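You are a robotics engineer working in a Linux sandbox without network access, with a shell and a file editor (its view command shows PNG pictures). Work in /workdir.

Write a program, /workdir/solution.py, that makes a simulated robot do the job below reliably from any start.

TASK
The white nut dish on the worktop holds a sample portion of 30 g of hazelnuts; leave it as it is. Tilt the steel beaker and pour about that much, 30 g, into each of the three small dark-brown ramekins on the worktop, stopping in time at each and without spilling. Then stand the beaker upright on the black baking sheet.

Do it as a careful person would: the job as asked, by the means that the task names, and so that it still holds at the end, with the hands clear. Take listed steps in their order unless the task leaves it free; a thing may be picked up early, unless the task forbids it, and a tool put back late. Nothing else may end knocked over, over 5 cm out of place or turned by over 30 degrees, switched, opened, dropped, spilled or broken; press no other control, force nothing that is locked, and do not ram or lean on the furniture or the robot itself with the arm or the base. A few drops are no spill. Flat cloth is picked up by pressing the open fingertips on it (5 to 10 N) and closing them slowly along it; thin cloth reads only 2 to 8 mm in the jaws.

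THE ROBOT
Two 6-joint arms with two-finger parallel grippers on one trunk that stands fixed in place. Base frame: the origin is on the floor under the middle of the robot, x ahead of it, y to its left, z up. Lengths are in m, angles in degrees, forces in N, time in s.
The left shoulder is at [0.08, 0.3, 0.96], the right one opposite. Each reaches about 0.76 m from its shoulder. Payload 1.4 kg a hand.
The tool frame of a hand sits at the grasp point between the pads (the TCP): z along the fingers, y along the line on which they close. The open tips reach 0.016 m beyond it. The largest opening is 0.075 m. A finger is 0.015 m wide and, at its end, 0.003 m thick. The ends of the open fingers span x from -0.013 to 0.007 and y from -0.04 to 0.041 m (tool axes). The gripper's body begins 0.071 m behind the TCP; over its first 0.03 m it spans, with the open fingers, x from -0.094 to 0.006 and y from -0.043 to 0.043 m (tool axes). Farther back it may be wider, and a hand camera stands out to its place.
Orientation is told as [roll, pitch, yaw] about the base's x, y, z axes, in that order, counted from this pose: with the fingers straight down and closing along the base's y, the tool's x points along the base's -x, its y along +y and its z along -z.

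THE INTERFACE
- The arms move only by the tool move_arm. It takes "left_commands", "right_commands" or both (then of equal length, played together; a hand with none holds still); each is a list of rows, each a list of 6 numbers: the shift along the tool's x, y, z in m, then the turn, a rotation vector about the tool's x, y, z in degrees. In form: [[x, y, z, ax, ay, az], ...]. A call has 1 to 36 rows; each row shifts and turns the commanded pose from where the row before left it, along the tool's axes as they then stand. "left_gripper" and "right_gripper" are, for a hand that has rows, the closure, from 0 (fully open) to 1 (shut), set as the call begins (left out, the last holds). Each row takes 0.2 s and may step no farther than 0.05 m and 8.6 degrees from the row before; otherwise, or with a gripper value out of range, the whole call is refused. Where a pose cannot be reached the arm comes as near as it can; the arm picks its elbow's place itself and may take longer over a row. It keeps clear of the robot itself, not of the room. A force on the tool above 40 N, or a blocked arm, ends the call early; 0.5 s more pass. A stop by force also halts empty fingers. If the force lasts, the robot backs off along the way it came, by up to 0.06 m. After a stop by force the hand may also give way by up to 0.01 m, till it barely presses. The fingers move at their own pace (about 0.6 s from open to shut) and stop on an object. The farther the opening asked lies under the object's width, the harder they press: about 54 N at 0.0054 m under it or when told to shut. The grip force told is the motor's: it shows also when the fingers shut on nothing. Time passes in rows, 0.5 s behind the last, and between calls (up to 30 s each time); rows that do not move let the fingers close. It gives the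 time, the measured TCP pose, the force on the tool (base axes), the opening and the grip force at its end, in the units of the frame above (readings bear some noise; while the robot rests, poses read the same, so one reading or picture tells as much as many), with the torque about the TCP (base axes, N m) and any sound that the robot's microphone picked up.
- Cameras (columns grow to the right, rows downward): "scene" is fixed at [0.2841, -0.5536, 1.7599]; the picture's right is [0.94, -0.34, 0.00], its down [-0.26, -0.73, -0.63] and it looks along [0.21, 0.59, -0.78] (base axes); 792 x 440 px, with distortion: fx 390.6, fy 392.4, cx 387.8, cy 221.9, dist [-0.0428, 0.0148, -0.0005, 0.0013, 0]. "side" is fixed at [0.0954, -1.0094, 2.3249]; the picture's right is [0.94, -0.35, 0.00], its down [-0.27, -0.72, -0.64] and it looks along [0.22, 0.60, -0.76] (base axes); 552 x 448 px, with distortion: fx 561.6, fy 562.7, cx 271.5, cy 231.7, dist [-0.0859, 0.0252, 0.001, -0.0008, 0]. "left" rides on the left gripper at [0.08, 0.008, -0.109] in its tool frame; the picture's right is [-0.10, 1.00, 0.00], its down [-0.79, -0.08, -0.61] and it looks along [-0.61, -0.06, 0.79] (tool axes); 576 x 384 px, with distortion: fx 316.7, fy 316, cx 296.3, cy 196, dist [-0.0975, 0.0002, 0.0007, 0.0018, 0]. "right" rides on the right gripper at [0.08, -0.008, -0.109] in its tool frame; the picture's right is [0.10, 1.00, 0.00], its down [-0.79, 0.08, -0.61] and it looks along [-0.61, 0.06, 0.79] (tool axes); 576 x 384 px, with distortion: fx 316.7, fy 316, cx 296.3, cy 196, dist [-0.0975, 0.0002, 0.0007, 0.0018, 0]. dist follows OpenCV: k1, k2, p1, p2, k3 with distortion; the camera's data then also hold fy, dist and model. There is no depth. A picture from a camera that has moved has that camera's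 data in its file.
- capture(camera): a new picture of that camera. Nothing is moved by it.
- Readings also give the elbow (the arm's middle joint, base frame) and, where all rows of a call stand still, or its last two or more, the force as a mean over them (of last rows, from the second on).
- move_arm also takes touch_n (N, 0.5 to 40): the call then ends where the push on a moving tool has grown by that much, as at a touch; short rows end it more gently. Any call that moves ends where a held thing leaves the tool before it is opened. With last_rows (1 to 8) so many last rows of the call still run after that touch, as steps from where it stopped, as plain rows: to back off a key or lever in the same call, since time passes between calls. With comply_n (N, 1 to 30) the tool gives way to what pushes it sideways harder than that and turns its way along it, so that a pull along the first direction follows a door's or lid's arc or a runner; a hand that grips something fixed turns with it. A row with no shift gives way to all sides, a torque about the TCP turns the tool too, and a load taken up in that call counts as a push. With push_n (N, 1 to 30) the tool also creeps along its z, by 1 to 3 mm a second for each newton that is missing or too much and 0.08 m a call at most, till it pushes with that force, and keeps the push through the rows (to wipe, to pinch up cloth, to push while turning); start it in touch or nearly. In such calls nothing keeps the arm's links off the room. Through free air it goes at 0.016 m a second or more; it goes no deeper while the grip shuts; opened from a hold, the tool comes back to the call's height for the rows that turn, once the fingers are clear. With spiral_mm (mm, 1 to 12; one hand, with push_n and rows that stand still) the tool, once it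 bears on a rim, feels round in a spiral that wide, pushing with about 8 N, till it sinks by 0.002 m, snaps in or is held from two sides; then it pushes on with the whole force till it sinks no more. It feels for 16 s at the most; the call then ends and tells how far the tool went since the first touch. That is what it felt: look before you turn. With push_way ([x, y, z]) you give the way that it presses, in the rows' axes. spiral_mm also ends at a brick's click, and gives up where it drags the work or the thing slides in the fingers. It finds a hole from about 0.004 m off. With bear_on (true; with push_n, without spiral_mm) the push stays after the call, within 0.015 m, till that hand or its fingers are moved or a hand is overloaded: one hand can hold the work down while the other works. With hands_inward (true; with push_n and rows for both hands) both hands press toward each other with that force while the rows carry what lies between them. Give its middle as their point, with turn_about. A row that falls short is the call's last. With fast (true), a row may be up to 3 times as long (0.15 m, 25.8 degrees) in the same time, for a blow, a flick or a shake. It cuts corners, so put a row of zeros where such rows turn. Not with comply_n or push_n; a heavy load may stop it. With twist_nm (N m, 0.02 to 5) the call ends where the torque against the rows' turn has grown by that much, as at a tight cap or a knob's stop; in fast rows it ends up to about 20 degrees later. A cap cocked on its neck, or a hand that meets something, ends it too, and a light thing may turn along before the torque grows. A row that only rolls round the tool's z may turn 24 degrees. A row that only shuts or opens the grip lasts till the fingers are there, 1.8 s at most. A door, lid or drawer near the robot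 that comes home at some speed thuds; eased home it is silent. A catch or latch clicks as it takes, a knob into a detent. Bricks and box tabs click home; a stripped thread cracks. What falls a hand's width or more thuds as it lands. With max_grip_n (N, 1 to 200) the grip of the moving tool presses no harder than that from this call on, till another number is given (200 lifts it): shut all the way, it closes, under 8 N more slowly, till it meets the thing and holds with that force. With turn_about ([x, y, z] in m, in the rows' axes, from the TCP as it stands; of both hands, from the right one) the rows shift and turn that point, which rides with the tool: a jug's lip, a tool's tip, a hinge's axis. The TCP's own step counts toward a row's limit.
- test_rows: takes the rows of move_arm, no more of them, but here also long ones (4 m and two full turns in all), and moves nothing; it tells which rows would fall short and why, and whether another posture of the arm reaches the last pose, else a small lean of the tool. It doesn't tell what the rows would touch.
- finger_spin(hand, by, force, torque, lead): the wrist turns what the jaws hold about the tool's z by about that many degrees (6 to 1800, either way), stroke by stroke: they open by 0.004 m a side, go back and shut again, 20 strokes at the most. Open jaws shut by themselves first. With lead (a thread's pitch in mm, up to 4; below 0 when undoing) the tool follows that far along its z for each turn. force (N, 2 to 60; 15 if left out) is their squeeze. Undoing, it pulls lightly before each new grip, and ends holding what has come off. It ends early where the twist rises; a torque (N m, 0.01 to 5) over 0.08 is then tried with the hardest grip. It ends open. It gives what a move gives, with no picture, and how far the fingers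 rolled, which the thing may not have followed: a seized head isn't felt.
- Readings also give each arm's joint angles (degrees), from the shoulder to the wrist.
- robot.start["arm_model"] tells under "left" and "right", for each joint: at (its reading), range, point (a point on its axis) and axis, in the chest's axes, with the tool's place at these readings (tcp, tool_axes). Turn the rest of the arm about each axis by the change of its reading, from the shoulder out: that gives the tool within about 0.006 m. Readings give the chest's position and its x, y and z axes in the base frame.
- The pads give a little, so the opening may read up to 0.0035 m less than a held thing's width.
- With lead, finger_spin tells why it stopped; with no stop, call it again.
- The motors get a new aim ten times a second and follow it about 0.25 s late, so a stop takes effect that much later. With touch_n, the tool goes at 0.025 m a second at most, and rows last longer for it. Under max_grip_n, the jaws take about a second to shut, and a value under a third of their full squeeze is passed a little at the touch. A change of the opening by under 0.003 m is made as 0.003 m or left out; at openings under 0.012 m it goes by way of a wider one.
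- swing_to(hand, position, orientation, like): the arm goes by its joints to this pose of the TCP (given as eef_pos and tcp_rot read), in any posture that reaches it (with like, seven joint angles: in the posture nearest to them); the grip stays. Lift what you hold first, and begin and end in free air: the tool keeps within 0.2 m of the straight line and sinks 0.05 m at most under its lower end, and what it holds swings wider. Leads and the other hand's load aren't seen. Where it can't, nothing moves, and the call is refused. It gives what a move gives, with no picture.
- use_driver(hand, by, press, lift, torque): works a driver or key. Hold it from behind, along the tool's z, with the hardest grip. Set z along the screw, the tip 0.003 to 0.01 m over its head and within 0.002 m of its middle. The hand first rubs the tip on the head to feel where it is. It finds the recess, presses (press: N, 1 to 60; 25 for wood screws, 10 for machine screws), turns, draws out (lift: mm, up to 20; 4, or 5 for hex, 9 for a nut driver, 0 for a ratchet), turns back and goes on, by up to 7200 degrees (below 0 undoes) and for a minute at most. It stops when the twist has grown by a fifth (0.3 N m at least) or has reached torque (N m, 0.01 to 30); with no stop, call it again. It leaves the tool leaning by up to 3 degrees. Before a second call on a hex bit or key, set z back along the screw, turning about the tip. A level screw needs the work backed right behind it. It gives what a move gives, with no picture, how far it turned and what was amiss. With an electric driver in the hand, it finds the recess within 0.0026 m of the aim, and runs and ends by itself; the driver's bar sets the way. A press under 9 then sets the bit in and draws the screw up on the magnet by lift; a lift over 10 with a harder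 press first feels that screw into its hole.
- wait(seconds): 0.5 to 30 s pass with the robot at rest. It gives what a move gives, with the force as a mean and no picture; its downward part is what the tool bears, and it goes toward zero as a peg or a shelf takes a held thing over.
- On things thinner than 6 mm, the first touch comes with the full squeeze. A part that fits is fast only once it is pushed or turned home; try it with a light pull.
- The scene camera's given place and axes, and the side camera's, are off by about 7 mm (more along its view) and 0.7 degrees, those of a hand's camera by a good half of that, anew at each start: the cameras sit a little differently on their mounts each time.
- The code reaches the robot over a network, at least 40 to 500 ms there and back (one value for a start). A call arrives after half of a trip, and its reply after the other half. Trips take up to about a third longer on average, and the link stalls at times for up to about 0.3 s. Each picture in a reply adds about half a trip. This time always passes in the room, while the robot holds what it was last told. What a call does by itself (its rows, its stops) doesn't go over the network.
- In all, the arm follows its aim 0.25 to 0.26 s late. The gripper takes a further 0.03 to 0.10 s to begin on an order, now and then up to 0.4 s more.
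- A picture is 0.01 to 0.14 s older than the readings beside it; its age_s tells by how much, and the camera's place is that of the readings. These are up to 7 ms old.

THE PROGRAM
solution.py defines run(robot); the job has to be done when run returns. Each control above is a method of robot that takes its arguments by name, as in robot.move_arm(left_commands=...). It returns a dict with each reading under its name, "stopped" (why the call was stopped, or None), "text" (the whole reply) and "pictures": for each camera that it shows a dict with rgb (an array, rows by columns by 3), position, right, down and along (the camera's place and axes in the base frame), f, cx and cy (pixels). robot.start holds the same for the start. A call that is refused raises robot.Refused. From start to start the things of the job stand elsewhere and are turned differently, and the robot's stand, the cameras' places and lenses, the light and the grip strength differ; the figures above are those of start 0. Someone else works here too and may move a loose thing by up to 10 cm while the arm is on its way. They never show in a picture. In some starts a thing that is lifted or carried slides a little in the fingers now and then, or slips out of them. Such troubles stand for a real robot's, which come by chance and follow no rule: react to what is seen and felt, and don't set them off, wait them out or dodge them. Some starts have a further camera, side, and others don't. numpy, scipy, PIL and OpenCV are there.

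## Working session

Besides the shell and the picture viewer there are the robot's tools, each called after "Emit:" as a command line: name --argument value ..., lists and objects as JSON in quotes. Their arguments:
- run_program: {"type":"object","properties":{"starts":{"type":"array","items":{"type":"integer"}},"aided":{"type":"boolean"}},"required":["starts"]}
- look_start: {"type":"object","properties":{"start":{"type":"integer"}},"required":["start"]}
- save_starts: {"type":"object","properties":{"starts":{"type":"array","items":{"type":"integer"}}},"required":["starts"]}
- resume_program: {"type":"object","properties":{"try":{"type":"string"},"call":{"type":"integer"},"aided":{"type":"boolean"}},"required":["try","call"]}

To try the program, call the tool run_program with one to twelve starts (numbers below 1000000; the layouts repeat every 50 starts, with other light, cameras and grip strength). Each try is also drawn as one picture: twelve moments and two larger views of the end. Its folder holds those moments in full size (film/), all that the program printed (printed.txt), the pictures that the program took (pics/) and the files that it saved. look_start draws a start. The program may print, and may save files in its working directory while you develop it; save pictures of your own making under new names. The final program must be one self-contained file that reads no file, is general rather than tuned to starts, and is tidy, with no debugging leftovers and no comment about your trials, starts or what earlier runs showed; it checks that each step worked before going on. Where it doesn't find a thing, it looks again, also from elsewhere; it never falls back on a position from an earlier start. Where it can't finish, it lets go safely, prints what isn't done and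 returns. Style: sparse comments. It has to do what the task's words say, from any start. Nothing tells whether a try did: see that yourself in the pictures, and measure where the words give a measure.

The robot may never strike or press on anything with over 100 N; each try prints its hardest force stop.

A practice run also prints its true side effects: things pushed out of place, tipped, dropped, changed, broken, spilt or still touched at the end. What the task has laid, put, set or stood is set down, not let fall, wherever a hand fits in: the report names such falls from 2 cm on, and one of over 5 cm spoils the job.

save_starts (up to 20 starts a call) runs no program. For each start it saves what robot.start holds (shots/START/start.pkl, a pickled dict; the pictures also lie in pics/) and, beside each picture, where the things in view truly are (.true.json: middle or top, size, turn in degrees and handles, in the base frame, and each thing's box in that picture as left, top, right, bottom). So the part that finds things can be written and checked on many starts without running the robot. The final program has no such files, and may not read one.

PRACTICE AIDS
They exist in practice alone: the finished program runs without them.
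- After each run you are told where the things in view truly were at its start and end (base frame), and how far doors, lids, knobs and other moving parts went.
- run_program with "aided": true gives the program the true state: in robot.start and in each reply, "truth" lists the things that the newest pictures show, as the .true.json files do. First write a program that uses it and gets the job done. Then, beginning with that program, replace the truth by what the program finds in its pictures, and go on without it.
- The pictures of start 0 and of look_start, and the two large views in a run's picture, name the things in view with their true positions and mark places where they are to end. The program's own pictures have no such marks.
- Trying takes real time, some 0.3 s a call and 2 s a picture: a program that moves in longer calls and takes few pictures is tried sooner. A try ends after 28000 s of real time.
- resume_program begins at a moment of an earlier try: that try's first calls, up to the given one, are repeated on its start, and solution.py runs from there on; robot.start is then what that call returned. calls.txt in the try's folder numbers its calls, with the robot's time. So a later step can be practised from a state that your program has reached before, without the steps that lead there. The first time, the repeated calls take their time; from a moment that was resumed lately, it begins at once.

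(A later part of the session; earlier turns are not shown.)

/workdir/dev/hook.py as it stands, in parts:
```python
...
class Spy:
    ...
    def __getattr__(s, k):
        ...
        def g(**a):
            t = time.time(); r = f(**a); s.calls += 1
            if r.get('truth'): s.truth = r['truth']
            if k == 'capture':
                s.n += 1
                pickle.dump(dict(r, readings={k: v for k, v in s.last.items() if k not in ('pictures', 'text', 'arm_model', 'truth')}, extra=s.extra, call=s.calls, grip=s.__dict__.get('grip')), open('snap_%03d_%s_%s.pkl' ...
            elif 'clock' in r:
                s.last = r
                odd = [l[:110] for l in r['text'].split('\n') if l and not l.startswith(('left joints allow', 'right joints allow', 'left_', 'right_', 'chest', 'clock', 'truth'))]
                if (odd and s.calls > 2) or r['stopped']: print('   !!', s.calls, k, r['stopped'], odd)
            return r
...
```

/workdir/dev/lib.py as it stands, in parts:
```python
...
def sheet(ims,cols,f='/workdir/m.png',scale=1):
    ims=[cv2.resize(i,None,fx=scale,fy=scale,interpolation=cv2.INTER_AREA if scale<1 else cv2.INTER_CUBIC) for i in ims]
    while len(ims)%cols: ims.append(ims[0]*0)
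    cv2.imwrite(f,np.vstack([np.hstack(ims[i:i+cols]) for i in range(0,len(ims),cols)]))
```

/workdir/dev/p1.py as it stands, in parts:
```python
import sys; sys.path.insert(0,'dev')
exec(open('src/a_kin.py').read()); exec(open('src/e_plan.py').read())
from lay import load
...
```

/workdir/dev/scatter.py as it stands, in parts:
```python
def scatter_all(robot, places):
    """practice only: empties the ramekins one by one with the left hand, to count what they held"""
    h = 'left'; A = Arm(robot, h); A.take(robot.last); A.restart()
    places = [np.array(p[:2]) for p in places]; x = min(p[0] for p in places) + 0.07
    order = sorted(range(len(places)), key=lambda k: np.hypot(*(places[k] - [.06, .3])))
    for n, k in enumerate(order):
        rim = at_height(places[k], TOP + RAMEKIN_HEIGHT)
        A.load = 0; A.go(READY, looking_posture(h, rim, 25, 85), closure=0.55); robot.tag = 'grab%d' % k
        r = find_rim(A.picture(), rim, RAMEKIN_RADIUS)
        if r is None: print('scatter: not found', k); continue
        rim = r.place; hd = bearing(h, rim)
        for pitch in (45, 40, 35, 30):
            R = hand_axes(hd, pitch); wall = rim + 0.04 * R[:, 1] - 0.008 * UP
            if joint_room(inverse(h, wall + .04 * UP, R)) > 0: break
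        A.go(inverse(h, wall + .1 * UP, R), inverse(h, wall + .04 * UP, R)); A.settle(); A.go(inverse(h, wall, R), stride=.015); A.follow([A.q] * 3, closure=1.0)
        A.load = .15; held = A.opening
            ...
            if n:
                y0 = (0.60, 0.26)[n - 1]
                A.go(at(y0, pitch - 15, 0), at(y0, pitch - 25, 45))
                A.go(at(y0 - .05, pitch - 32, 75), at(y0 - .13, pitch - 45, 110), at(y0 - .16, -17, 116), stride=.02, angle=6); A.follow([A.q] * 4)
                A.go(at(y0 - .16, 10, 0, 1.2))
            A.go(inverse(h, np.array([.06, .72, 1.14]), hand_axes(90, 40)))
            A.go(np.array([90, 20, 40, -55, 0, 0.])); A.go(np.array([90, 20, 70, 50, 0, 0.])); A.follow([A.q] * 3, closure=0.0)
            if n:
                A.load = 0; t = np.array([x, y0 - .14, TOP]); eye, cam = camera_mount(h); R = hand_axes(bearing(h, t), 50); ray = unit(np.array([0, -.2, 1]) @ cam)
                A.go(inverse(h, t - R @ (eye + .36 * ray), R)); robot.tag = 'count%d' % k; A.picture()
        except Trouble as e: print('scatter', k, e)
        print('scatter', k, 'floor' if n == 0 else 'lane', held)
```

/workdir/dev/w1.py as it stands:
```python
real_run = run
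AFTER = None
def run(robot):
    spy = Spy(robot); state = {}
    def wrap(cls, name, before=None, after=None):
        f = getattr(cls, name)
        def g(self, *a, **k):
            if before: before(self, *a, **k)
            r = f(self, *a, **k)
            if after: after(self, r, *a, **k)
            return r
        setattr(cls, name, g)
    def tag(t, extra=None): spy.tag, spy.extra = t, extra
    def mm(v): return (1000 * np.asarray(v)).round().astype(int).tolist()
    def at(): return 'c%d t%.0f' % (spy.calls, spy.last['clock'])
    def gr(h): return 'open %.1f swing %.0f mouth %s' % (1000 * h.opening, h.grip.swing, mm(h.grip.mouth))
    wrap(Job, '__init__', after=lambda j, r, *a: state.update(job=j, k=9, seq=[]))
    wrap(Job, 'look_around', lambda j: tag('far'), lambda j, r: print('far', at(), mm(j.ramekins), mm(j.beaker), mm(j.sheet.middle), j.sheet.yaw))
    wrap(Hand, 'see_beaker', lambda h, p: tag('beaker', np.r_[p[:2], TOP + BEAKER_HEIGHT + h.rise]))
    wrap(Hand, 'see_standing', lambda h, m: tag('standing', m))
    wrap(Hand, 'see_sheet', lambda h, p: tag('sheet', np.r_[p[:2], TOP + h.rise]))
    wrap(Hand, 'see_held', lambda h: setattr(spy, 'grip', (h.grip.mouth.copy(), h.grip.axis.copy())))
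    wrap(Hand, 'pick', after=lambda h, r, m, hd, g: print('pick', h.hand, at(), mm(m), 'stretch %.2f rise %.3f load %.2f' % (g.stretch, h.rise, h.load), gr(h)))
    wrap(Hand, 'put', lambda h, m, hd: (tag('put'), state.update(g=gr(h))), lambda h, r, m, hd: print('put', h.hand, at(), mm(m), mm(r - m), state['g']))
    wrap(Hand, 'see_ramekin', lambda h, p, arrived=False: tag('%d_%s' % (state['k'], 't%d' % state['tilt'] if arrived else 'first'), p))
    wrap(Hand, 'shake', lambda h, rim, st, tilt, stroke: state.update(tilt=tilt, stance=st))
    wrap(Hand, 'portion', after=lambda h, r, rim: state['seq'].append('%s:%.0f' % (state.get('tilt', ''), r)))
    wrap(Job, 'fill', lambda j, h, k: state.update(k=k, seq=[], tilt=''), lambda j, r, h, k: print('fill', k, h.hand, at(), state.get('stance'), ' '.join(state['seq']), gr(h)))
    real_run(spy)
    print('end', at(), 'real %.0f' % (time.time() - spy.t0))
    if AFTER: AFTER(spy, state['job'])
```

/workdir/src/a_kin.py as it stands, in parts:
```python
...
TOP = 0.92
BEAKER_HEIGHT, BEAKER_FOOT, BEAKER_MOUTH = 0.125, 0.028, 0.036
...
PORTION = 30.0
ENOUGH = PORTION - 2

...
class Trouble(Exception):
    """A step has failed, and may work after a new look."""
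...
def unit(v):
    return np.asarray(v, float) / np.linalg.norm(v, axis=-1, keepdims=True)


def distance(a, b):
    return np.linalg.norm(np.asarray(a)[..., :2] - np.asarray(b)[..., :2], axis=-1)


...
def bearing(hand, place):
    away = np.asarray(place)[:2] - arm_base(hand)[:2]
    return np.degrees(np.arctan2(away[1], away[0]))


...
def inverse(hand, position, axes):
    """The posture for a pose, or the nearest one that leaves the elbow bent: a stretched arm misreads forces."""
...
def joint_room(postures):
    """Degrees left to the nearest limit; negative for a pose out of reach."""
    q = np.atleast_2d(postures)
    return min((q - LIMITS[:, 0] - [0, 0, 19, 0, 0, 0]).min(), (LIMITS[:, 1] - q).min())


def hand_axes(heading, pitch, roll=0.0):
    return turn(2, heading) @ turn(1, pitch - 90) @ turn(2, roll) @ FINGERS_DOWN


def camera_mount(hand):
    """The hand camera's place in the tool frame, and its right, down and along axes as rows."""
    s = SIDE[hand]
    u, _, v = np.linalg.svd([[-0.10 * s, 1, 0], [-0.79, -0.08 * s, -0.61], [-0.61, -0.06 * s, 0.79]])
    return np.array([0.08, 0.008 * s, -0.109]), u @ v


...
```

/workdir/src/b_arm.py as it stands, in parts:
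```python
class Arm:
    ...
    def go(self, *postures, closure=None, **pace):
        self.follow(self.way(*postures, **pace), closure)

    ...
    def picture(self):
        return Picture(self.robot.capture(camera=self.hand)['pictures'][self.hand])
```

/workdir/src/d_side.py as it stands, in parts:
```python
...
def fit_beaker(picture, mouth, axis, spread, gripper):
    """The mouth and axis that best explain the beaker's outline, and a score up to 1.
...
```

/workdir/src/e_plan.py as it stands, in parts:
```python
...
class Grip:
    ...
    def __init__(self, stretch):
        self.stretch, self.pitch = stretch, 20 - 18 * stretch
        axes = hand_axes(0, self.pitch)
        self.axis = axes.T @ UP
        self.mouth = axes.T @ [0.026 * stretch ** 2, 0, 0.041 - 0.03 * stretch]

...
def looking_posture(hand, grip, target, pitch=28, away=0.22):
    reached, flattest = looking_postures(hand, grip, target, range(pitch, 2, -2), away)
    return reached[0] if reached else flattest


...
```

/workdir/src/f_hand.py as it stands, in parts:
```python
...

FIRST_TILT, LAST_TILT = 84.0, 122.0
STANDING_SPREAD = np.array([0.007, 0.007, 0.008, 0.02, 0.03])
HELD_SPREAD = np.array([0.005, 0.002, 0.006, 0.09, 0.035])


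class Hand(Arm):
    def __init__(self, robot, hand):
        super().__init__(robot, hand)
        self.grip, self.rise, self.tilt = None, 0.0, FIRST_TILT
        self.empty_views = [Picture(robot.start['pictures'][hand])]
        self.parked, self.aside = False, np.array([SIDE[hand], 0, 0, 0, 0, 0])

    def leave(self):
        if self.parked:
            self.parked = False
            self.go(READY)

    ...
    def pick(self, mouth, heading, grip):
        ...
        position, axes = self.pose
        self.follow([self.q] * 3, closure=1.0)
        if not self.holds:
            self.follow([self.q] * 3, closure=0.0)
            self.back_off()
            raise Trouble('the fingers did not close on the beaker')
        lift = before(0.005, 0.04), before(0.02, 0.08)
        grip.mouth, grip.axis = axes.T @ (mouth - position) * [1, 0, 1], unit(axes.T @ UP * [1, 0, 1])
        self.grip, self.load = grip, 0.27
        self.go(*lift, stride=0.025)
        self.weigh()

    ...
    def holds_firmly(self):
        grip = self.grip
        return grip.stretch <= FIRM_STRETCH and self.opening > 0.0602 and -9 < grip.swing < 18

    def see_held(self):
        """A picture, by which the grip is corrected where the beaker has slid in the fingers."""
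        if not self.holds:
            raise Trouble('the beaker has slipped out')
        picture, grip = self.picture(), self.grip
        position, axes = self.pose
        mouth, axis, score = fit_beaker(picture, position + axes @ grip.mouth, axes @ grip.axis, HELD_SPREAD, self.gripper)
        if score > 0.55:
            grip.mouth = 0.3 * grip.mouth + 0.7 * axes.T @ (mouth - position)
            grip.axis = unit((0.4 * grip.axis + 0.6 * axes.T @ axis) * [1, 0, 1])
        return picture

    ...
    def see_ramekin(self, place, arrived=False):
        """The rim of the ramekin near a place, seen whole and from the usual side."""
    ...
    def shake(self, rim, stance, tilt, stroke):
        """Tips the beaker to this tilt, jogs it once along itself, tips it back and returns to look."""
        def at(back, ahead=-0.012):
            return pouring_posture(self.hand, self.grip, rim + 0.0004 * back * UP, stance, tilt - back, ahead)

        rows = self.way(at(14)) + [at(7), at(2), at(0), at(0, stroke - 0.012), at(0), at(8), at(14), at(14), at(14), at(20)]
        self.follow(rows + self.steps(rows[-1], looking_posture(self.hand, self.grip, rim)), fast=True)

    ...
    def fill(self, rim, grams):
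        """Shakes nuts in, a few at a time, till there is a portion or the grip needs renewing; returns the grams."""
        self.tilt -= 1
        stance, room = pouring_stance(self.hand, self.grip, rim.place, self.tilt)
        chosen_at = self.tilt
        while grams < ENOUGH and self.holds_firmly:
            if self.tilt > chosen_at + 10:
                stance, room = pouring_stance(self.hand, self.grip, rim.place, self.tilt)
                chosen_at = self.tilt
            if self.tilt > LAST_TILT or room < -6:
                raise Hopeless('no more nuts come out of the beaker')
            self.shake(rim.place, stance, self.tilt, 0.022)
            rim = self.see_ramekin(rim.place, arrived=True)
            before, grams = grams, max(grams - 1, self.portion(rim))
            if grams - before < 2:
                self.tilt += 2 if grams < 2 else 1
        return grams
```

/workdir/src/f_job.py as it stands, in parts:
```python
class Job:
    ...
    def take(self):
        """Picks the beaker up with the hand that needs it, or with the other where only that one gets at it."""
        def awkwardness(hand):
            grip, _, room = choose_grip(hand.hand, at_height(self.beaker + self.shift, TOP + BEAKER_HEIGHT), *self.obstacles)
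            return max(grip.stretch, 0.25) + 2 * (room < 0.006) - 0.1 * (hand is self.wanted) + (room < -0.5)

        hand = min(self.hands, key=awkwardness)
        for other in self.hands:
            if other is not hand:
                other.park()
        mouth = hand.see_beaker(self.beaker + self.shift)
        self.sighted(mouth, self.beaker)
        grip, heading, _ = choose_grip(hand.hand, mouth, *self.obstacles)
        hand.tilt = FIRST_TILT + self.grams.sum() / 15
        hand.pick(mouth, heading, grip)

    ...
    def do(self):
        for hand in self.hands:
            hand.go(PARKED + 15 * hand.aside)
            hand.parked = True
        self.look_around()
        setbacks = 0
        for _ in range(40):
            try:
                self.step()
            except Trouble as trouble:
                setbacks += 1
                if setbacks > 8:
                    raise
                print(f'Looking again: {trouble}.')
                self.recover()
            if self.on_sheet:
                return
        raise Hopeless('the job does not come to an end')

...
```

```bash
cd /workdir; python - <<'E'
s=open('src/f_hand.py').read()
s=s.replace('''FIRST_TILT, LAST_TILT = 84.0, 122.0
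''','''FIRST_TILT, LAST_TILT = 84.0, 122.0
COARSE, FINE = (0.022, 1.0), (0.014, 0.5)
NEARLY = 15.0
''')
s=s.replace("HELD_SPREAD = np.array([0.005, 0.002, 0.006, 0.09, 0.035])","HELD_SPREAD = np.array([0.005, 0.002, 0.007, 0.09, 0.035])")
s=s.replace("self.grip, self.rise, self.tilt = None, 0.0, FIRST_TILT\n","self.grip, self.gripper, self.rise, self.tilt = None, None, 0.0, FIRST_TILT\n")
s=s.replace("self.opening > 0.0602","self.opening > 0.061")
s=s.replace('''        picture, grip = self.picture(), self.grip
        position, axes = self.pose
        mouth, axis, score = fit_beaker(picture, position + axes @ grip.mouth, axes @ grip.axis, HELD_SPREAD, self.gripper)
''','''        picture, grip = self.picture(), self.grip
        position, axes = self.pose
        slid = max(min(grip.opening, 0.0645) - self.opening, 0) * BEAKER_HEIGHT / (BEAKER_MOUTH - BEAKER_FOOT) / 2
        grip.mouth, grip.opening = grip.mouth + slid * grip.axis, min(grip.opening, self.opening)
        mouth, axis, score = fit_beaker(picture, position + axes @ grip.mouth, axes @ grip.axis,
                                        HELD_SPREAD * (1.5 if slid > 0.004 else 1), self.gripper)
''')
s=s.replace("        self.grip, self.load = grip, 0.27\n","        self.grip, self.load, grip.opening = grip, 0.27, self.opening\n")
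s=s.replace('''        self.tilt -= 1
        stance, room''','''        self.tilt -= 1
        place = rim.place
        stance, room''')
s=s.replace('''            self.shake(rim.place, stance, self.tilt, 0.022)
            rim = self.see_ramekin(rim.place, arrived=True)
''','''            stroke, step = FINE if grams > NEARLY else COARSE
            self.shake(rim.place, stance, self.tilt, stroke)
            rim = self.see_ramekin(rim.place, arrived=True)
            if distance(rim.place, place) > 0.04:
                raise Trouble('a ramekin has been moved')
''')
s=s.replace("self.tilt += 2 if grams < 2 else 1","self.tilt += 1.5 if grams < 2 else step")
open('src/f_hand.py','w').write(s)
s=open('src/e_plan.py').read()
s=s.replace("self.stretch, self.pitch = stretch, 20 - 18 * stretch","self.stretch, self.pitch, self.opening = stretch, 20 - 18 * stretch, 2 * BEAKER_MOUTH")
open('src/e_plan.py','w').write(s)
s=open('src/f_job.py').read()
s=s.replace("hand.tilt = FIRST_TILT + self.grams.sum() / 15","hand.tilt = FIRST_TILT + round(self.grams.sum() / 15)")
open('src/f_job.py','w').write(s)
s=open('src/a_kin.py').read().replace("ENOUGH = PORTION - 2","ENOUGH = PORTION - 3"); open('src/a_kin.py','w').write(s)
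s=open('dev/scatter.py').read()
s=s.replace("looking_posture(h, rim, 25, 85)","looking_posture(h, None, rim, 24)")
a=s.index("                A.load = 0; t = np.array"); b=s.index("        except Trouble")
s=s[:a]+"""                A.load = 0; t = np.array([x, y0 - .13, TOP]); eye, cam = camera_mount(h)
                for p in (110, 100, 90, 80, 70):
                    R = hand_axes(bearing(h, t), p); q = inverse(h, t - R @ (eye + .33 * unit(np.array([0, -.25, 1]) @ cam)), R)
                    if joint_room(q) > 0: break
                A.go(q); robot.tag = 'count%d' % k; robot.extra = t; A.picture()
"""+s[b:]
s=s.replace("print('scatter', k, 'floor' if n == 0 else 'lane', held)","if not .001 < held < .02: print('scatter: bad grip', k, held)")
open('dev/scatter.py','w').write(s)
s=open('dev/w1.py').read()
s=s.replace("state['seq'].append('%s:%.0f' % (state.get('tilt', ''), r))","state['seq'].append('%s:%.0f' % (state.get('tilt', ''), r) if state.get('tilt') != state.get('shown') else '%.0f' % r) or state.update(shown=state.get('tilt'))")
s=s.replace("state.update(tilt=tilt, stance=st)","state.update(tilt='%g' % tilt, stance=st, stroke=stroke)").replace("'t%d' % state['tilt']","'t%s_s%.0f' % (state['tilt'], 1000 * state['stroke'])")
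s=s.replace("print('fill', k, h.hand, at(), state.get('stance'), ' '.join","print('fill', k, h.hand[0], at(), ' '.join").replace("'c%d t%.0f' % (spy.calls, spy.last['clock'])","'c%d' % spy.calls")
s=s.replace("'open %.1f swing %.0f mouth %s'","'o%.1f sw%.0f %s'").replace("mm(h.grip.mouth))","mm(h.grip.mouth[::2]))")
s=s.replace("print('far', at(), mm(j.ramekins), mm(j.beaker), mm(j.sheet.middle), j.sheet.yaw)","print('far', at(), mm(j.ramekins), mm(j.beaker), mm(j.sheet.middle))")
s=s.replace("def mm(v): return (1000 * np.asarray(v)).round().astype(int).tolist()","def mm(v): return str((1000 * np.asarray(v)).round().astype(int).tolist()).replace(' ', '')")
s=s.replace("    real_run(spy)\n","    if BEFORE: BEFORE(spy)\n    real_run(spy)\n").replace("AFTER = None","BEFORE = AFTER = None")
open('dev/w1.py','w').write(s)
s=open('dev/hook.py').read()
s=s.replace("if (odd and s.calls > 2) or r['stopped']: print('   !!', s.calls, k, r['stopped'], odd)","if (odd and s.calls > 2 and not s.tag.startswith(('grab', 'count'))) or r['stopped']: print('   !!', s.calls, (r['stopped'] or ' / '.join(odd))[:120])")
open('dev/hook.py','w').write(s)
E
cat > dev/w2.py <<'E'
def BEFORE(spy):
    global FINE, NEARLY
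    FINE = [(0.022, 0.5), (0.012, 0.5)][int(abs(spy.start['left_eef_pos'][0] * 1e4 + spy.start['right_eef_pos'][2] * 1e4 + .5)) % 2]; NEARLY = 8; print('FINE', FINE)
def AFTER(spy, job):
    if not job.holder and job.ramekins is not None:
        job.left.leave(); scatter_all(spy, job.ramekins + job.shift)
E
python learn/build.py learn/b.pkl 1.165; dev/mk.sh dev/hook.py dev/scatter.py dev/w1.py dev/w2.py
```

```text
built
```

Emit:
run_program --starts '[2,9,12,13,15,18,19,21,22,26,30,31]' --aided true

```text
start 2: the program ran to its end; ended at 1185 s after 552 calls; force stops 0; side effects: steel beaker tipped; ramekin broken; ramekin broken; spilled 60 ml or g; something was spilt; picture: runs/020_start2/film.png
truly, at the start (base frame, m): steel beaker middle [0.716, -0.059, 0.983], turned 11.0 degrees; ramekin middle [0.507, 0.154, 0.941], turned 179.0 degrees; ramekin middle [0.669, 0.316, 0.941], turned -58.0 degrees; ramekin middle [0.733, 0.193, 0.941], turned 96.0 degrees; small baking sheet middle [0.618, -0.251, 0.93], turned 164.0 degrees; bowl cupboard drawer middle [0.699, 0.35, 0.792], slid to 0.0 (shut 0.0, open 0.41); food box cupboard drawer middle [0.7, -0.165, 0.793], slid to 0.0 (shut 0.0, open 0.41)
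truly, at the end (base frame, m): steel beaker middle [0.696, 0.496, 0.951], turned 95.0 degrees; ramekin middle [109.103, 8.601, -59.978], turned -56.0 degrees; ramekin middle [110.104, 8.602, -59.98], turned 54.0 degrees; ramekin middle [0.727, 0.196, 0.941], turned 88.0 degrees; small baking sheet middle [0.618, -0.251, 0.93], turned 164.0 degrees; nut dish middle [0.86, 0.18, 0.943], turned 0.0 degrees; bowl cupboard drawer middle [0.699, 0.35, 0.792], slid to 0.0 (shut 0.0, open 0.41); glass kettle middle [1.031, 0.335, 1.039], turned -78.0 degrees; lid middle [1.027, 0.36, 1.138], turned to -0.0 degrees (shut 0.0, open 82.0); switch middle [1.047, 0.26, 0.954], turned to 0.0 degrees (shut 0.0, open 14.0); kettle base middle [1.025, 0.365, 0.929], turned -78.0 degrees; tomato middle [1.023, 0.053, 0.944], turned 0.0 degrees; kettle base cord middle [1.127, 0.148, 0.959]
truly, parts that move: bowl cupboard drawer slides from 0 (shut) to 410 (open) mm: 0 at the start, 0 to 0 on the way, 0 at the end; food box cupboard drawer slides from 0 (shut) to 410 (open) mm: 0 at the start, 0 to 0 on the way, 0 at the end; lid turns from 0 (shut) to 82 (open) degrees: -0 at the start, -0 to -0 on the way, -0 at the end; switch turns from 0 (shut) to 14 (open) degrees: 0 at the start, 0 to 0 on the way, 0 at the end; front right hob knob turns from 0 (shut) to 240 (open) degrees: -0 at the start, -0 to -0 on the way, -0 at the end; back right hob knob turns from 0 (shut) to 240 (open) degrees: -0 at the start, -0 to -0 on the way, -0 at the end
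1054] [1,-11,1] o60.5 sw8 [-62,-25]
pick left c285 [533,-43,1054] stretch 0.00 rise 0.011 load 0.22 o63.6 sw-1 [-36,-13]
fill 1 l c311 :8 87:8 88:9 88.5:8 89:9 89.5:8 90:8 90.5:9 91.5:9 92:9 92.5:8 93:9 94:8 o60.8 sw7 [-56,-29]
put left c320 [528,-30,1056] [3,-13,0] o60.8 sw7 [-56,-29]
pick left c329 [535,-44,1054] stretch 0.00 rise 0.010 load 0.23 o63.6 sw-0 [-39,-13]
fill 1 l c375 :9 87:8 87.5:8 88:9 88.5:9 89:9 89.5:9 90:8 90.5:9 91:8 91.5:9 92:8 92.5:8 93:9 93.5:9 94:9 94.5:8 95:9 95.5:10 96:8 96.5:8 97:8 97.5:11 o61.0 sw8 [-58,-24]
put left c384 [528,-30,1055] [-3,-8,1] o61.0 sw8 [-58,-24]
pick left c395 [530,-40,1054] stretch 0.00 rise 0.010 load 0.20 o63.0 sw-0 [-38,-15]
fill 1 l c409 :14 88:13 88.5:13 89:12 89.5:12 90:12 90.5:13 o60.8 sw15 [-55,-33]
put left c418 [528,-30,1055] [-1,-8,-1] o60.8 sw15 [-55,-33]
pick left c430 [531,-40,1054] stretch 0.00 rise 0.010 load 0.29 o65.8 sw-0 [-39,-13]
   !! 461 stopped in row 5 (left hand): the held thing left the tool; the commanded pose is now the measured one
Looking again: the left arm was stopped: stopped in row 5 (left hand): the held thing left the tool; the commanded pose is now the measured one.
far c466 [[501,151],[663,321],[726,198]] [514,-36] [620,-255]
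Looking again: the beaker is not where it was seen.
far c472 [[501,151],[663,321],[726,198]] [514,-36] [620,-255]
Looking again: the beaker is not where it was seen.
far c478 [[501,151],[663,321],[726,198]] [514,-36] [620,-255]
Looking again: the beaker is not where it was seen.
far c484 [[501,152],[663,321],[726,198]] [514,-36] [620,-255]
Looking again: the beaker is not where it was seen.
far c490 [[501,152],[663,321],[726,198]] [514,-36] [620,-250]
Looking again: the beaker is not where it was seen.
far c496 [[501,152],[663,321],[726,198]] [514,-36] [620,-255]
Looking again: the beaker is not where it was seen.
far c502 [[501,152],[663,321],[726,198]] [514,-36] [620,-255]
Looking again: the beaker is not where it was seen.
far c508 [[501,151],[663,321],[726,198]] [514,-36] [620,-255]
Giving up: the beaker is not where it was seen.
Estimated portions: 27 g, 13 g, 31 g
Not done: 1 of the ramekins lack their portion.
Not done: the beaker is not known to stand on the baking sheet.
end c512 real 3835
   !! 552 stopped in row 5 (left hand): the held thing left the tool; the commanded pose is now the measured one
scatter 2 the left arm was stopped: stopped in row 5 (left hand): the held thing left the tool; the commanded pose is now the measured one

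start 9: the program ran to its end; ended at 590 s after 258 calls; force stops 0; side effects: ramekin tipped; ramekin on the floor; ramekin broken; ramekin broken; spilled 76 ml or g; ramekin was pushed out of place; picture: runs/020_start9/film.png
truly, at the start (base frame, m): steel beaker middle [0.638, 0.026, 0.983], turned -137.0 degrees; ramekin middle [0.511, 0.049, 0.941], turned -54.0 degrees; ramekin middle [0.492, 0.228, 0.941], turned 50.0 degrees; ramekin middle [0.625, 0.181, 0.941], turned 11.0 degrees; small baking sheet middle [0.6, -0.206, 0.929], turned -174.0 degrees; bowl cupboard drawer middle [0.599, 0.35, 0.792], slid to 0.0 (shut 0.0, open 0.41); food box cupboard drawer middle [0.6, -0.165, 0.793], slid to 0.0 (shut 0.0, open 0.41)
truly, at the end (base frame, m): steel beaker middle [0.603, -0.214, 0.987], turned -149.0 degrees; ramekin middle [109.008, 8.599, -59.981], turned 28.0 degrees; ramekin middle [110.004, 8.598, -59.98], turned 150.0 degrees; ramekin middle [-0.221, 0.878, 0.021], turned 86.0 degrees; small baking sheet middle [0.6, -0.206, 0.929], turned -174.0 degrees; nut dish middle [0.76, 0.18, 0.943], turned 0.0 degrees; bowl cupboard drawer middle [0.599, 0.35, 0.792], slid to 0.0 (shut 0.0, open 0.41)
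truly, parts that move: bowl cupboard drawer slides from 0 (shut) to 410 (open) mm: 0 at the start, 0 to 0 on the way, 0 at the end; food box cupboard drawer slides from 0 (shut) to 410 (open) mm: 0 at the start, 0 to 0 on the way, 0 at the end; switch turns from 0 (shut) to 14 (open) degrees: 0 at the start, 0 to 0 on the way, 0 at the end; lid turns from 0 (shut) to 82 (open) degrees: -0 at the start, -0 to -0 on the way, -0 at the end
FINE (0.022, 0.5)
far c4 [[486,226],[506,47],[617,179]] [632,24] [595,-210]
pick right c15 [646,24,1026] stretch 0.00 rise -0.013 load 0.36 o66.2 sw0 [-41,-14]
fill 0 r c46 :0 83:0 84.5:0 86:2 87.5:3 88.5:3 89.5:9 9 90:12 15 22 22 90.5:21 91:24 32 o61.6 sw-1 [-58,-12]
fill 2 r c48  o61.6 sw1 [-57,-13]
fill 1 r c58 :0 90:3 3 91:7 7 o60.8 sw7 [-64,-20]
put right c67 [617,-45,1032] [-2,-2,3] o60.8 sw7 [-64,-20]
pick left c81 [605,-47,1046] stretch 0.00 rise 0.010 load 0.16 o63.7 sw0 [-41,-16]
fill 1 l c110 :7 86:6 87:7 88:7 89:10 10 89.5:11 90:16 16 90.5:16 91:18 91.5:21 30 o61.2 sw10 [-51,-34]
fill 2 l c128 :0 90.5:1 92:10 10 92.5:10 93:14 14 93.5:16 16 o60.8 sw9 [-57,-36]
put left c137 [592,-30,1055] [-2,9,-1] o60.8 sw9 [-57,-36]
pick left c151 [599,-20,1047] stretch 0.00 rise 0.012 load 0.35 o63.7 sw0 [-38,-14]
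fill 2 l c173 :15 88:17 88.5:16 89:16 89.5:14 90:15 90.5:16 91:17 91.5:23 39 o61.6 sw4 [-51,-30]
put left c182 [607,-30,1057] [2,9,-1] o61.6 sw4 [-51,-30]
pick right c196 [625,-22,1027] stretch 0.00 rise -0.008 load 0.21 o63.4 sw-0 [-39,-15]
put right c207 [597,-215,1037] [8,-1,-3] o63.4 sw-2 [-37,-18]
Estimated portions: 32 g, 30 g, 39 g
end c210 real 1696

start 12: the program ran to its end; ended at 463 s after 202 calls; force stops 0; side effects: ramekin tipped; ramekin tipped; ramekin on the floor; ramekin on the floor; ramekin broken; spilled 88 ml or g; picture: runs/020_start12/film.png
truly, at the start (base frame, m): steel beaker middle [0.735, -0.11, 0.983], turned -162.0 degrees; ramekin middle [0.474, 0.011, 0.941], turned 164.0 degrees; ramekin middle [0.608, 0.223, 0.941], turned 55.0 degrees; ramekin middle [0.666, 0.073, 0.941], turned 162.0 degrees; small baking sheet middle [0.548, -0.295, 0.929], turned -4.0 degrees; bowl cupboard drawer middle [0.649, 0.3, 0.792], slid to 0.0 (shut 0.0, open 0.41); food box cupboard drawer middle [0.65, -0.215, 0.793], slid to 0.0 (shut 0.0, open 0.41)
truly, at the end (base frame, m): steel beaker middle [0.533, -0.289, 0.987], turned 156.0 degrees; ramekin middle [109.053, 8.551, -59.98], turned -64.0 degrees; ramekin middle [-0.025, 0.688, 0.026], turned 99.0 degrees; ramekin middle [0.03, 0.732, 0.039], turned -52.0 degrees; small baking sheet middle [0.548, -0.295, 0.929], turned -4.0 degrees; nut dish middle [0.81, 0.13, 0.943], turned 0.0 degrees; bowl cupboard drawer middle [0.649, 0.3, 0.792], slid to 0.0 (shut 0.0, open 0.41)
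truly, parts that move: bowl cupboard drawer slides from 0 (shut) to 410 (open) mm: 0 at the start, 0 to 0 on the way, 0 at the end; food box cupboard drawer slides from 0 (shut) to 410 (open) mm: 0 at the start, 0 to 0 on the way, 0 at the end; switch turns from 0 (shut) to 14 (open) degrees: 0 at the start, 0 to 0 on the way, 0 at the end; lid turns from 0 (shut) to 82 (open) degrees: -0 at the start, -0 to -0 on the way, -0 at the end; front right hob knob turns from 0 (shut) to 240 (open) degrees: -0 at the start, -0 to -0 on the way, -0 at the end; back right hob knob turns from 0 (shut) to 240 (open) degrees: -0 at the start, -0 to -0 on the way, -0 at the end; back left hob knob turns from 0 (shut) to 240 (open) degrees: -0 at the start, -0 to -0 on the way, -0 at the end
FINE (0.022, 0.5)
far c4 [[484,15],[616,228],[677,79]] [751,-106] [560,-290]
pick right c19 [753,-99,1023] stretch 0.20 rise -0.007 load 0.30 o67.5 sw-0 [-29,-7]
fill 2 r c44 :0 83:0 84.5:0 86:2 87:2 88:4 89:5 90:5 91:12 16 19 32 o67.5 sw-6 [-31,-8]
fill 0 r c64 :0 90:1 91.5:9 18 18 92:22 20 92.5:25 30 o67.5 sw-5 [-28,-7]
put right c73 [557,-120,1038] [4,-2,21] o67.5 sw-5 [-28,-7]
pick left c84 [545,-131,1043] stretch 0.00 rise 0.002 load 0.18 o66.1 sw0 [-39,-14]
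fill 1 l c116 :0 87:0 88.5:0 90:0 91.5:2 93:2 94.5:2 96:5 11 13 96.5:17 17 97:23 30 o65.5 sw-2 [-42,-12]
put left c125 [496,-120,1047] [3,-9,4] o65.5 sw-2 [-42,-12]
pick right c141 [513,-118,1020] stretch 0.00 rise -0.009 load 0.19 o63.3 sw0 [-41,-15]
put right c152 [551,-291,1036] [11,3,6] o63.3 sw-1 [-38,-15]
Estimated portions: 30 g, 30 g, 32 g
end c155 real 1186

start 13: the program ran to its end; ended at 416 s after 227 calls; force stops 0; side effects: ramekin broken; ramekin was pushed out of place; ramekin was pushed out of place; ramekin was dropped, not set down; ramekin was dropped, not set down; picture: runs/020_start13/film.png
truly, at the start (base frame, m): steel beaker middle [0.8, -0.069, 0.983], turned 2.0 degrees; ramekin middle [0.529, 0.049, 0.941], turned 140.0 degrees; ramekin middle [0.556, 0.206, 0.941], turned -84.0 degrees; ramekin middle [0.707, 0.094, 0.941], turned 0.0 degrees; small baking sheet middle [0.682, -0.356, 0.93], turned 78.0 degrees; food box cupboard drawer middle [0.7, -0.265, 0.793], slid to 0.0 (shut 0.0, open 0.41); bowl cupboard drawer middle [0.699, 0.25, 0.792], slid to 0.0 (shut 0.0, open 0.41)
truly, at the end (base frame, m): steel beaker middle [0.822, -0.063, 0.983], turned 17.0 degrees; ramekin middle [-0.188, 0.721, 0.028], turned 136.0 degrees; ramekin middle [110.104, 8.501, -59.98], turned 7.0 degrees; ramekin middle [-0.108, 0.643, 0.028], turned 75.0 degrees; small baking sheet middle [0.682, -0.356, 0.93], turned 78.0 degrees; bowl cupboard drawer middle [0.699, 0.25, 0.792], slid to 0.0 (shut 0.0, open 0.41); nut dish middle [0.86, 0.08, 0.943], turned 0.0 degrees
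truly, parts that move: food box cupboard drawer slides from 0 (shut) to 410 (open) mm: 0 at the start, 0 to 0 on the way, 0 at the end; bowl cupboard drawer slides from 0 (shut) to 410 (open) mm: 0 at the start, 0 to 0 on the way, 0 at the end; switch turns from 0 (shut) to 14 (open) degrees: 0 at the start, 0 to 0 on the way, 0 at the end; lid turns from 0 (shut) to 82 (open) degrees: -0 at the start, -0 to -0 on the way, -0 at the end; lid turns from 0 (shut) to 82 (open) degrees: -0 at the start, -0 to -0 on the way, -0 at the end; front right hob knob turns from 0 (shut) to 240 (open) degrees: -0 at the start, -0 to -0 on the way, -0 at the end; back right hob knob turns from 0 (shut) to 240 (open) degrees: -0 at the start, -0 to -0 on the way, -0 at the end
FINE (0.022, 0.5)
far c4 [[559,207],[530,51],[710,96]] [804,-73] [690,-355]
Looking again: the fingers did not close on the beaker.
far c23 [[559,207],[530,51],[710,96]] [828,-65] [690,-355]
Looking again: the fingers did not close on the beaker.
far c43 [[559,207],[519,51],[710,96]] [827,-65] [690,-355]
Looking again: the fingers did not close on the beaker.
far c63 [[559,207],[519,51],[710,96]] [827,-65] [690,-355]
Looking again: the fingers did not close on the beaker.
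far c82 [[559,207],[519,51],[710,96]] [827,-65] [690,-355]
Looking again: the fingers did not close on the beaker.
far c103 [[559,207],[519,51],[710,96]] [827,-65] [690,-355]
Looking again: the fingers did not close on the beaker.
far c121 [[559,207],[518,51],[710,96]] [828,-65] [690,-355]
Looking again: the fingers did not close on the beaker.
far c141 [[559,207],[511,51],[710,96]] [828,-65] [690,-355]
Looking again: the fingers did not close on the beaker.
far c160 [[559,207],[511,51],[710,95]] [827,-65] [690,-355]
Giving up: the fingers did not close on the beaker.
Estimated portions: 0 g, 0 g, 0 g
Not done: 3 of the ramekins lack their portion.
Not done: the beaker is not known to stand on the baking sheet.
end c179 real 720

start 15: the program ran to its end; ended at 477 s after 195 calls; force stops 0; side effects: ramekin tipped; ramekin on the floor; ramekin broken; ramekin broken; spilled 77 ml or g; ramekin was pushed out of place; picture: runs/020_start15/film.png
truly, at the start (base frame, m): steel beaker middle [0.776, -0.024, 0.983], turned -143.0 degrees; ramekin middle [0.608, 0.068, 0.941], turned 16.0 degrees; ramekin middle [0.536, 0.295, 0.941], turned 72.0 degrees; ramekin middle [0.73, 0.188, 0.941], turned 176.0 degrees; small baking sheet middle [0.614, -0.254, 0.93], turned 23.0 degrees; bowl cupboard drawer middle [0.699, 0.35, 0.792], slid to 0.0 (shut 0.0, open 0.41); food box cupboard drawer middle [0.7, -0.165, 0.793], slid to 0.0 (shut 0.0, open 0.41)
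truly, at the end (base frame, m): steel beaker middle [0.633, -0.243, 0.988], turned -165.0 degrees; ramekin middle [109.096, 8.601, -59.979], turned 105.0 degrees; ramekin middle [110.103, 8.601, -59.98], turned 155.0 degrees; ramekin middle [0.187, 0.718, 0.024], turned -131.0 degrees; small baking sheet middle [0.614, -0.254, 0.93], turned 23.0 degrees; bowl cupboard drawer middle [0.699, 0.35, 0.792], slid to 0.0 (shut 0.0, open 0.41); nut dish middle [0.86, 0.18, 0.943], turned 0.0 degrees
truly, parts that move: bowl cupboard drawer slides from 0 (shut) to 410 (open) mm: 0 at the start, 0 to 0 on the way, 0 at the end; food box cupboard drawer slides from 0 (shut) to 410 (open) mm: 0 at the start, 0 to 0 on the way, 0 at the end; switch turns from 0 (shut) to 14 (open) degrees: 0 at the start, 0 to 0 on the way, 0 at the end; lid turns from 0 (shut) to 82 (open) degrees: -0 at the start, -0 to -0 on the way, -0 at the end; front right hob knob turns from 0 (shut) to 240 (open) degrees: -0 at the start, -0 to -0 on the way, -0 at the end; back right hob knob turns from 0 (shut) to 240 (open) degrees: -0 at the start, -0 to -0 on the way, -0 at the end
FINE (0.022, 0.5)
far c4 [[535,292],[609,66],[730,185]] [776,-26] [610,-250]
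pick right c16 [782,-18,1046] stretch 1.05 rise 0.005 load 0.29 o66.6 sw-0 [-10,29]
put right c25 [557,-60,1050] [7,10,1] o66.6 sw-0 [-10,29]
pick left c39 [551,-61,1048] stretch 0.00 rise 0.005 load 0.27 o65.1 sw0 [-41,-13]
fill 2 l c69 :0 83:0 84.5:0 86:0 87.5:0 89:0 90.5:0 92:4 5 93:8 10 93.5:11 94:24 30 o63.8 sw-0 [-40,-10]
fill 1 l c88 :0 93:11 12 93.5:17 22 22 94:25 28 o63.7 sw6 [-36,-15]
fill 0 l c109 :0 93:0 94.5:2 96:8 14 20 23 26 28 o63.7 sw-1 [-42,-10]
put left c118 [548,-45,1050] [1,-2,1] o63.7 sw-1 [-42,-10]
pick right c132 [562,-44,1043] stretch 0.00 rise 0.002 load 0.25 o67.5 sw0 [-37,-14]
put right c143 [631,-248,1047] [15,4,7] o67.4 sw-2 [-35,-17]
Estimated portions: 28 g, 28 g, 30 g
end c146 real 1092

start 18: the program ran to its end; ended at 417 s after 205 calls; force stops 0; side effects: ramekin broken; ramekin was pushed out of place; ramekin was pushed out of place; ramekin was dropped, not set down; ramekin was dropped, not set down; picture: runs/020_start18/film.png
truly, at the start (base frame, m): steel beaker middle [0.753, 0.019, 0.983], turned 111.0 degrees; ramekin middle [0.585, 0.121, 0.941], turned -81.0 degrees; ramekin middle [0.595, 0.264, 0.941], turned 83.0 degrees; ramekin middle [0.773, 0.181, 0.941], turned 5.0 degrees; small baking sheet middle [0.709, -0.198, 0.93], turned 167.0 degrees; bowl cupboard drawer middle [0.749, 0.4, 0.792], slid to 0.0 (shut 0.0, open 0.41); food box cupboard drawer middle [0.75, -0.115, 0.793], slid to 0.0 (shut 0.0, open 0.41)
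truly, at the end (base frame, m): steel beaker middle [0.79, -0.024, 0.983], turned -173.0 degrees; ramekin middle [-0.075, 0.949, 0.021], turned 174.0 degrees; ramekin middle [110.154, 8.648, -59.98], turned -167.0 degrees; ramekin middle [-0.126, 0.576, 0.021], turned -22.0 degrees; small baking sheet middle [0.709, -0.198, 0.93], turned 167.0 degrees; bowl cupboard drawer middle [0.749, 0.4, 0.792], slid to 0.0 (shut 0.0, open 0.41); nut dish middle [0.91, 0.23, 0.943], turned 0.0 degrees
truly, parts that move: bowl cupboard drawer slides from 0 (shut) to 410 (open) mm: 0 at the start, 0 to 0 on the way, 0 at the end; food box cupboard drawer slides from 0 (shut) to 410 (open) mm: 0 at the start, 0 to 0 on the way, 0 at the end; switch turns from 0 (shut) to 14 (open) degrees: 0 at the start, 0 to 0 on the way, 0 at the end
FINE (0.012, 0.5)
far c4 [[607,252],[784,170],[597,112]] [765,7] [730,-225]
Looking again: the fingers did not close on the beaker.
far c19 [[607,252],[784,170],[597,112]] [766,-1] [730,-230]
Looking again: the fingers did not close on the beaker.
far c36 [[607,252],[784,170],[597,112]] [801,-36] [720,-205]
Looking again: the fingers did not close on the beaker.
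far c57 [[607,252],[784,170],[591,130]] [801,-34] [720,-210]
Looking again: the fingers did not close on the beaker.
far c73 [[607,252],[784,170],[591,130]] [801,-36] [720,-210]
Looking again: the fingers did not close on the beaker.
far c91 [[607,251],[784,170],[591,130]] [801,-36] [720,-210]
Looking again: the fingers did not close on the beaker.
far c106 [[607,251],[784,170],[591,130]] [801,-36] [720,-210]
Looking again: the fingers did not close on the beaker.
far c121 [[607,251],[784,170],[591,130]] [801,-36] [720,-210]
Looking again: the fingers did not close on the beaker.
far c141 [[607,251],[784,170],[592,133]] [801,-36] [720,-210]
Giving up: the fingers did not close on the beaker.
Estimated portions: 0 g, 0 g, 0 g
Not done: 3 of the ramekins lack their portion.
Not done: the beaker is not known to stand on the baking sheet.
end c154 real 821

start 19: the program ran to its end; ended at 325 s after 145 calls; force stops 0; side effects: ramekin broken; spilled 60 ml or g; ramekin was pushed out of place; ramekin was dropped, not set down; something was spilt; picture: runs/020_start19/film.png
truly, at the start (base frame, m): steel beaker middle [0.713, -0.112, 0.983], turned 78.0 degrees; ramekin middle [0.522, 0.018, 0.941], turned -132.0 degrees; ramekin middle [0.624, 0.244, 0.941], turned 18.0 degrees; ramekin middle [0.659, 0.105, 0.941], turned 175.0 degrees; small baking sheet middle [0.651, -0.32, 0.929], turned 7.0 degrees; food box cupboard drawer middle [0.7, -0.265, 0.793], slid to 0.0 (shut 0.0, open 0.41); bowl cupboard drawer middle [0.699, 0.25, 0.792], slid to 0.0 (shut 0.0, open 0.41)
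truly, at the end (base frame, m): steel beaker middle [0.53, -0.134, 0.983], turned 71.0 degrees; ramekin middle [109.104, 8.504, -59.979], turned -18.0 degrees; ramekin middle [0.63, 0.282, 0.941], turned 26.0 degrees; ramekin middle [-0.047, 0.853, 0.021], turned 30.0 degrees; small baking sheet middle [0.651, -0.32, 0.929], turned 7.0 degrees; bowl cupboard drawer middle [0.699, 0.25, 0.792], slid to 0.0 (shut 0.0, open 0.41); nut dish middle [0.86, 0.08, 0.943], turned 0.0 degrees
truly, parts that move: food box cupboard drawer slides from 0 (shut) to 410 (open) mm: 0 at the start, 0 to 0 on the way, 0 at the end; bowl cupboard drawer slides from 0 (shut) to 410 (open) mm: 0 at the start, 0 to 0 on the way, 0 at the end; front right hob knob turns from 0 (shut) to 240 (open) degrees: -0 at the start, -0 to -0 on the way, -0 at the end; switch turns from 0 (shut) to 14 (open) degrees: 0 at the start, 0 to 0 on the way, 0 at the end; lid turns from 0 (shut) to 82 (open) degrees: -0 at the start, -0 to -0 on the way, -0 at the end
FINE (0.012, 0.5)
far c4 [[525,12],[631,244],[666,104]] [714,-117] [650,-325]
pick right c18 [720,-102,1048] stretch 0.00 rise 0.012 load 0.31 o68.5 sw-0 [-38,-14]
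fill 0 r c66 :0 83:0 84.5:1 86:5 9 9 86.5:11 87:12 87.5:13 88:14 88.5:15 89:14 89.5:14 90:14 90.5:14 91:16 91.5:19 19 92:21 21 92.5:21 93:24 30 o63.3 sw1 [-38,-6]
fill 2 r c83 :0 92:5 6 93:13 17 19 93.5:20 94:28 o62.3 sw4 [-44,-13]
put right c93 [537,-150,1057] [3,1,-6] o62.3 sw4 [-44,-13]
   !! 104 stopped in row 5 (left hand): the held thing left the tool; the commanded pose is now the measured one
Looking again: the left arm was stopped: stopped in row 5 (left hand): the held thing left the tool; the commanded pose is now the measured one.
   !! 105 stopped in row 1 (left hand): the held thing left the tool; the commanded pose is now the measured one
Giving up: the left arm was stopped: stopped in row 1 (left hand): the held thing left the tool; the commanded pose is now the measured one.
Estimated portions: 30 g, 0 g, 28 g
Not done: 1 of the ramekins lack their portion.
Not done: the beaker is not known to stand on the baking sheet.
end c106 real 838
   !! 126 stopped in row 4 (left hand): the held thing left the tool; the commanded pose is now the measured one
scatter 1 the left arm was stopped: stopped in row 4 (left hand): the held thing left the tool; the commanded pose is now the measured one

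start 21: the program ran to its end; ended at 1545 s after 732 calls; force stops 0; side effects: spilled 6 ml or g; ramekin was pushed out of place; steel beaker is still touched; something was spilt; picture: runs/020_start21/film.png
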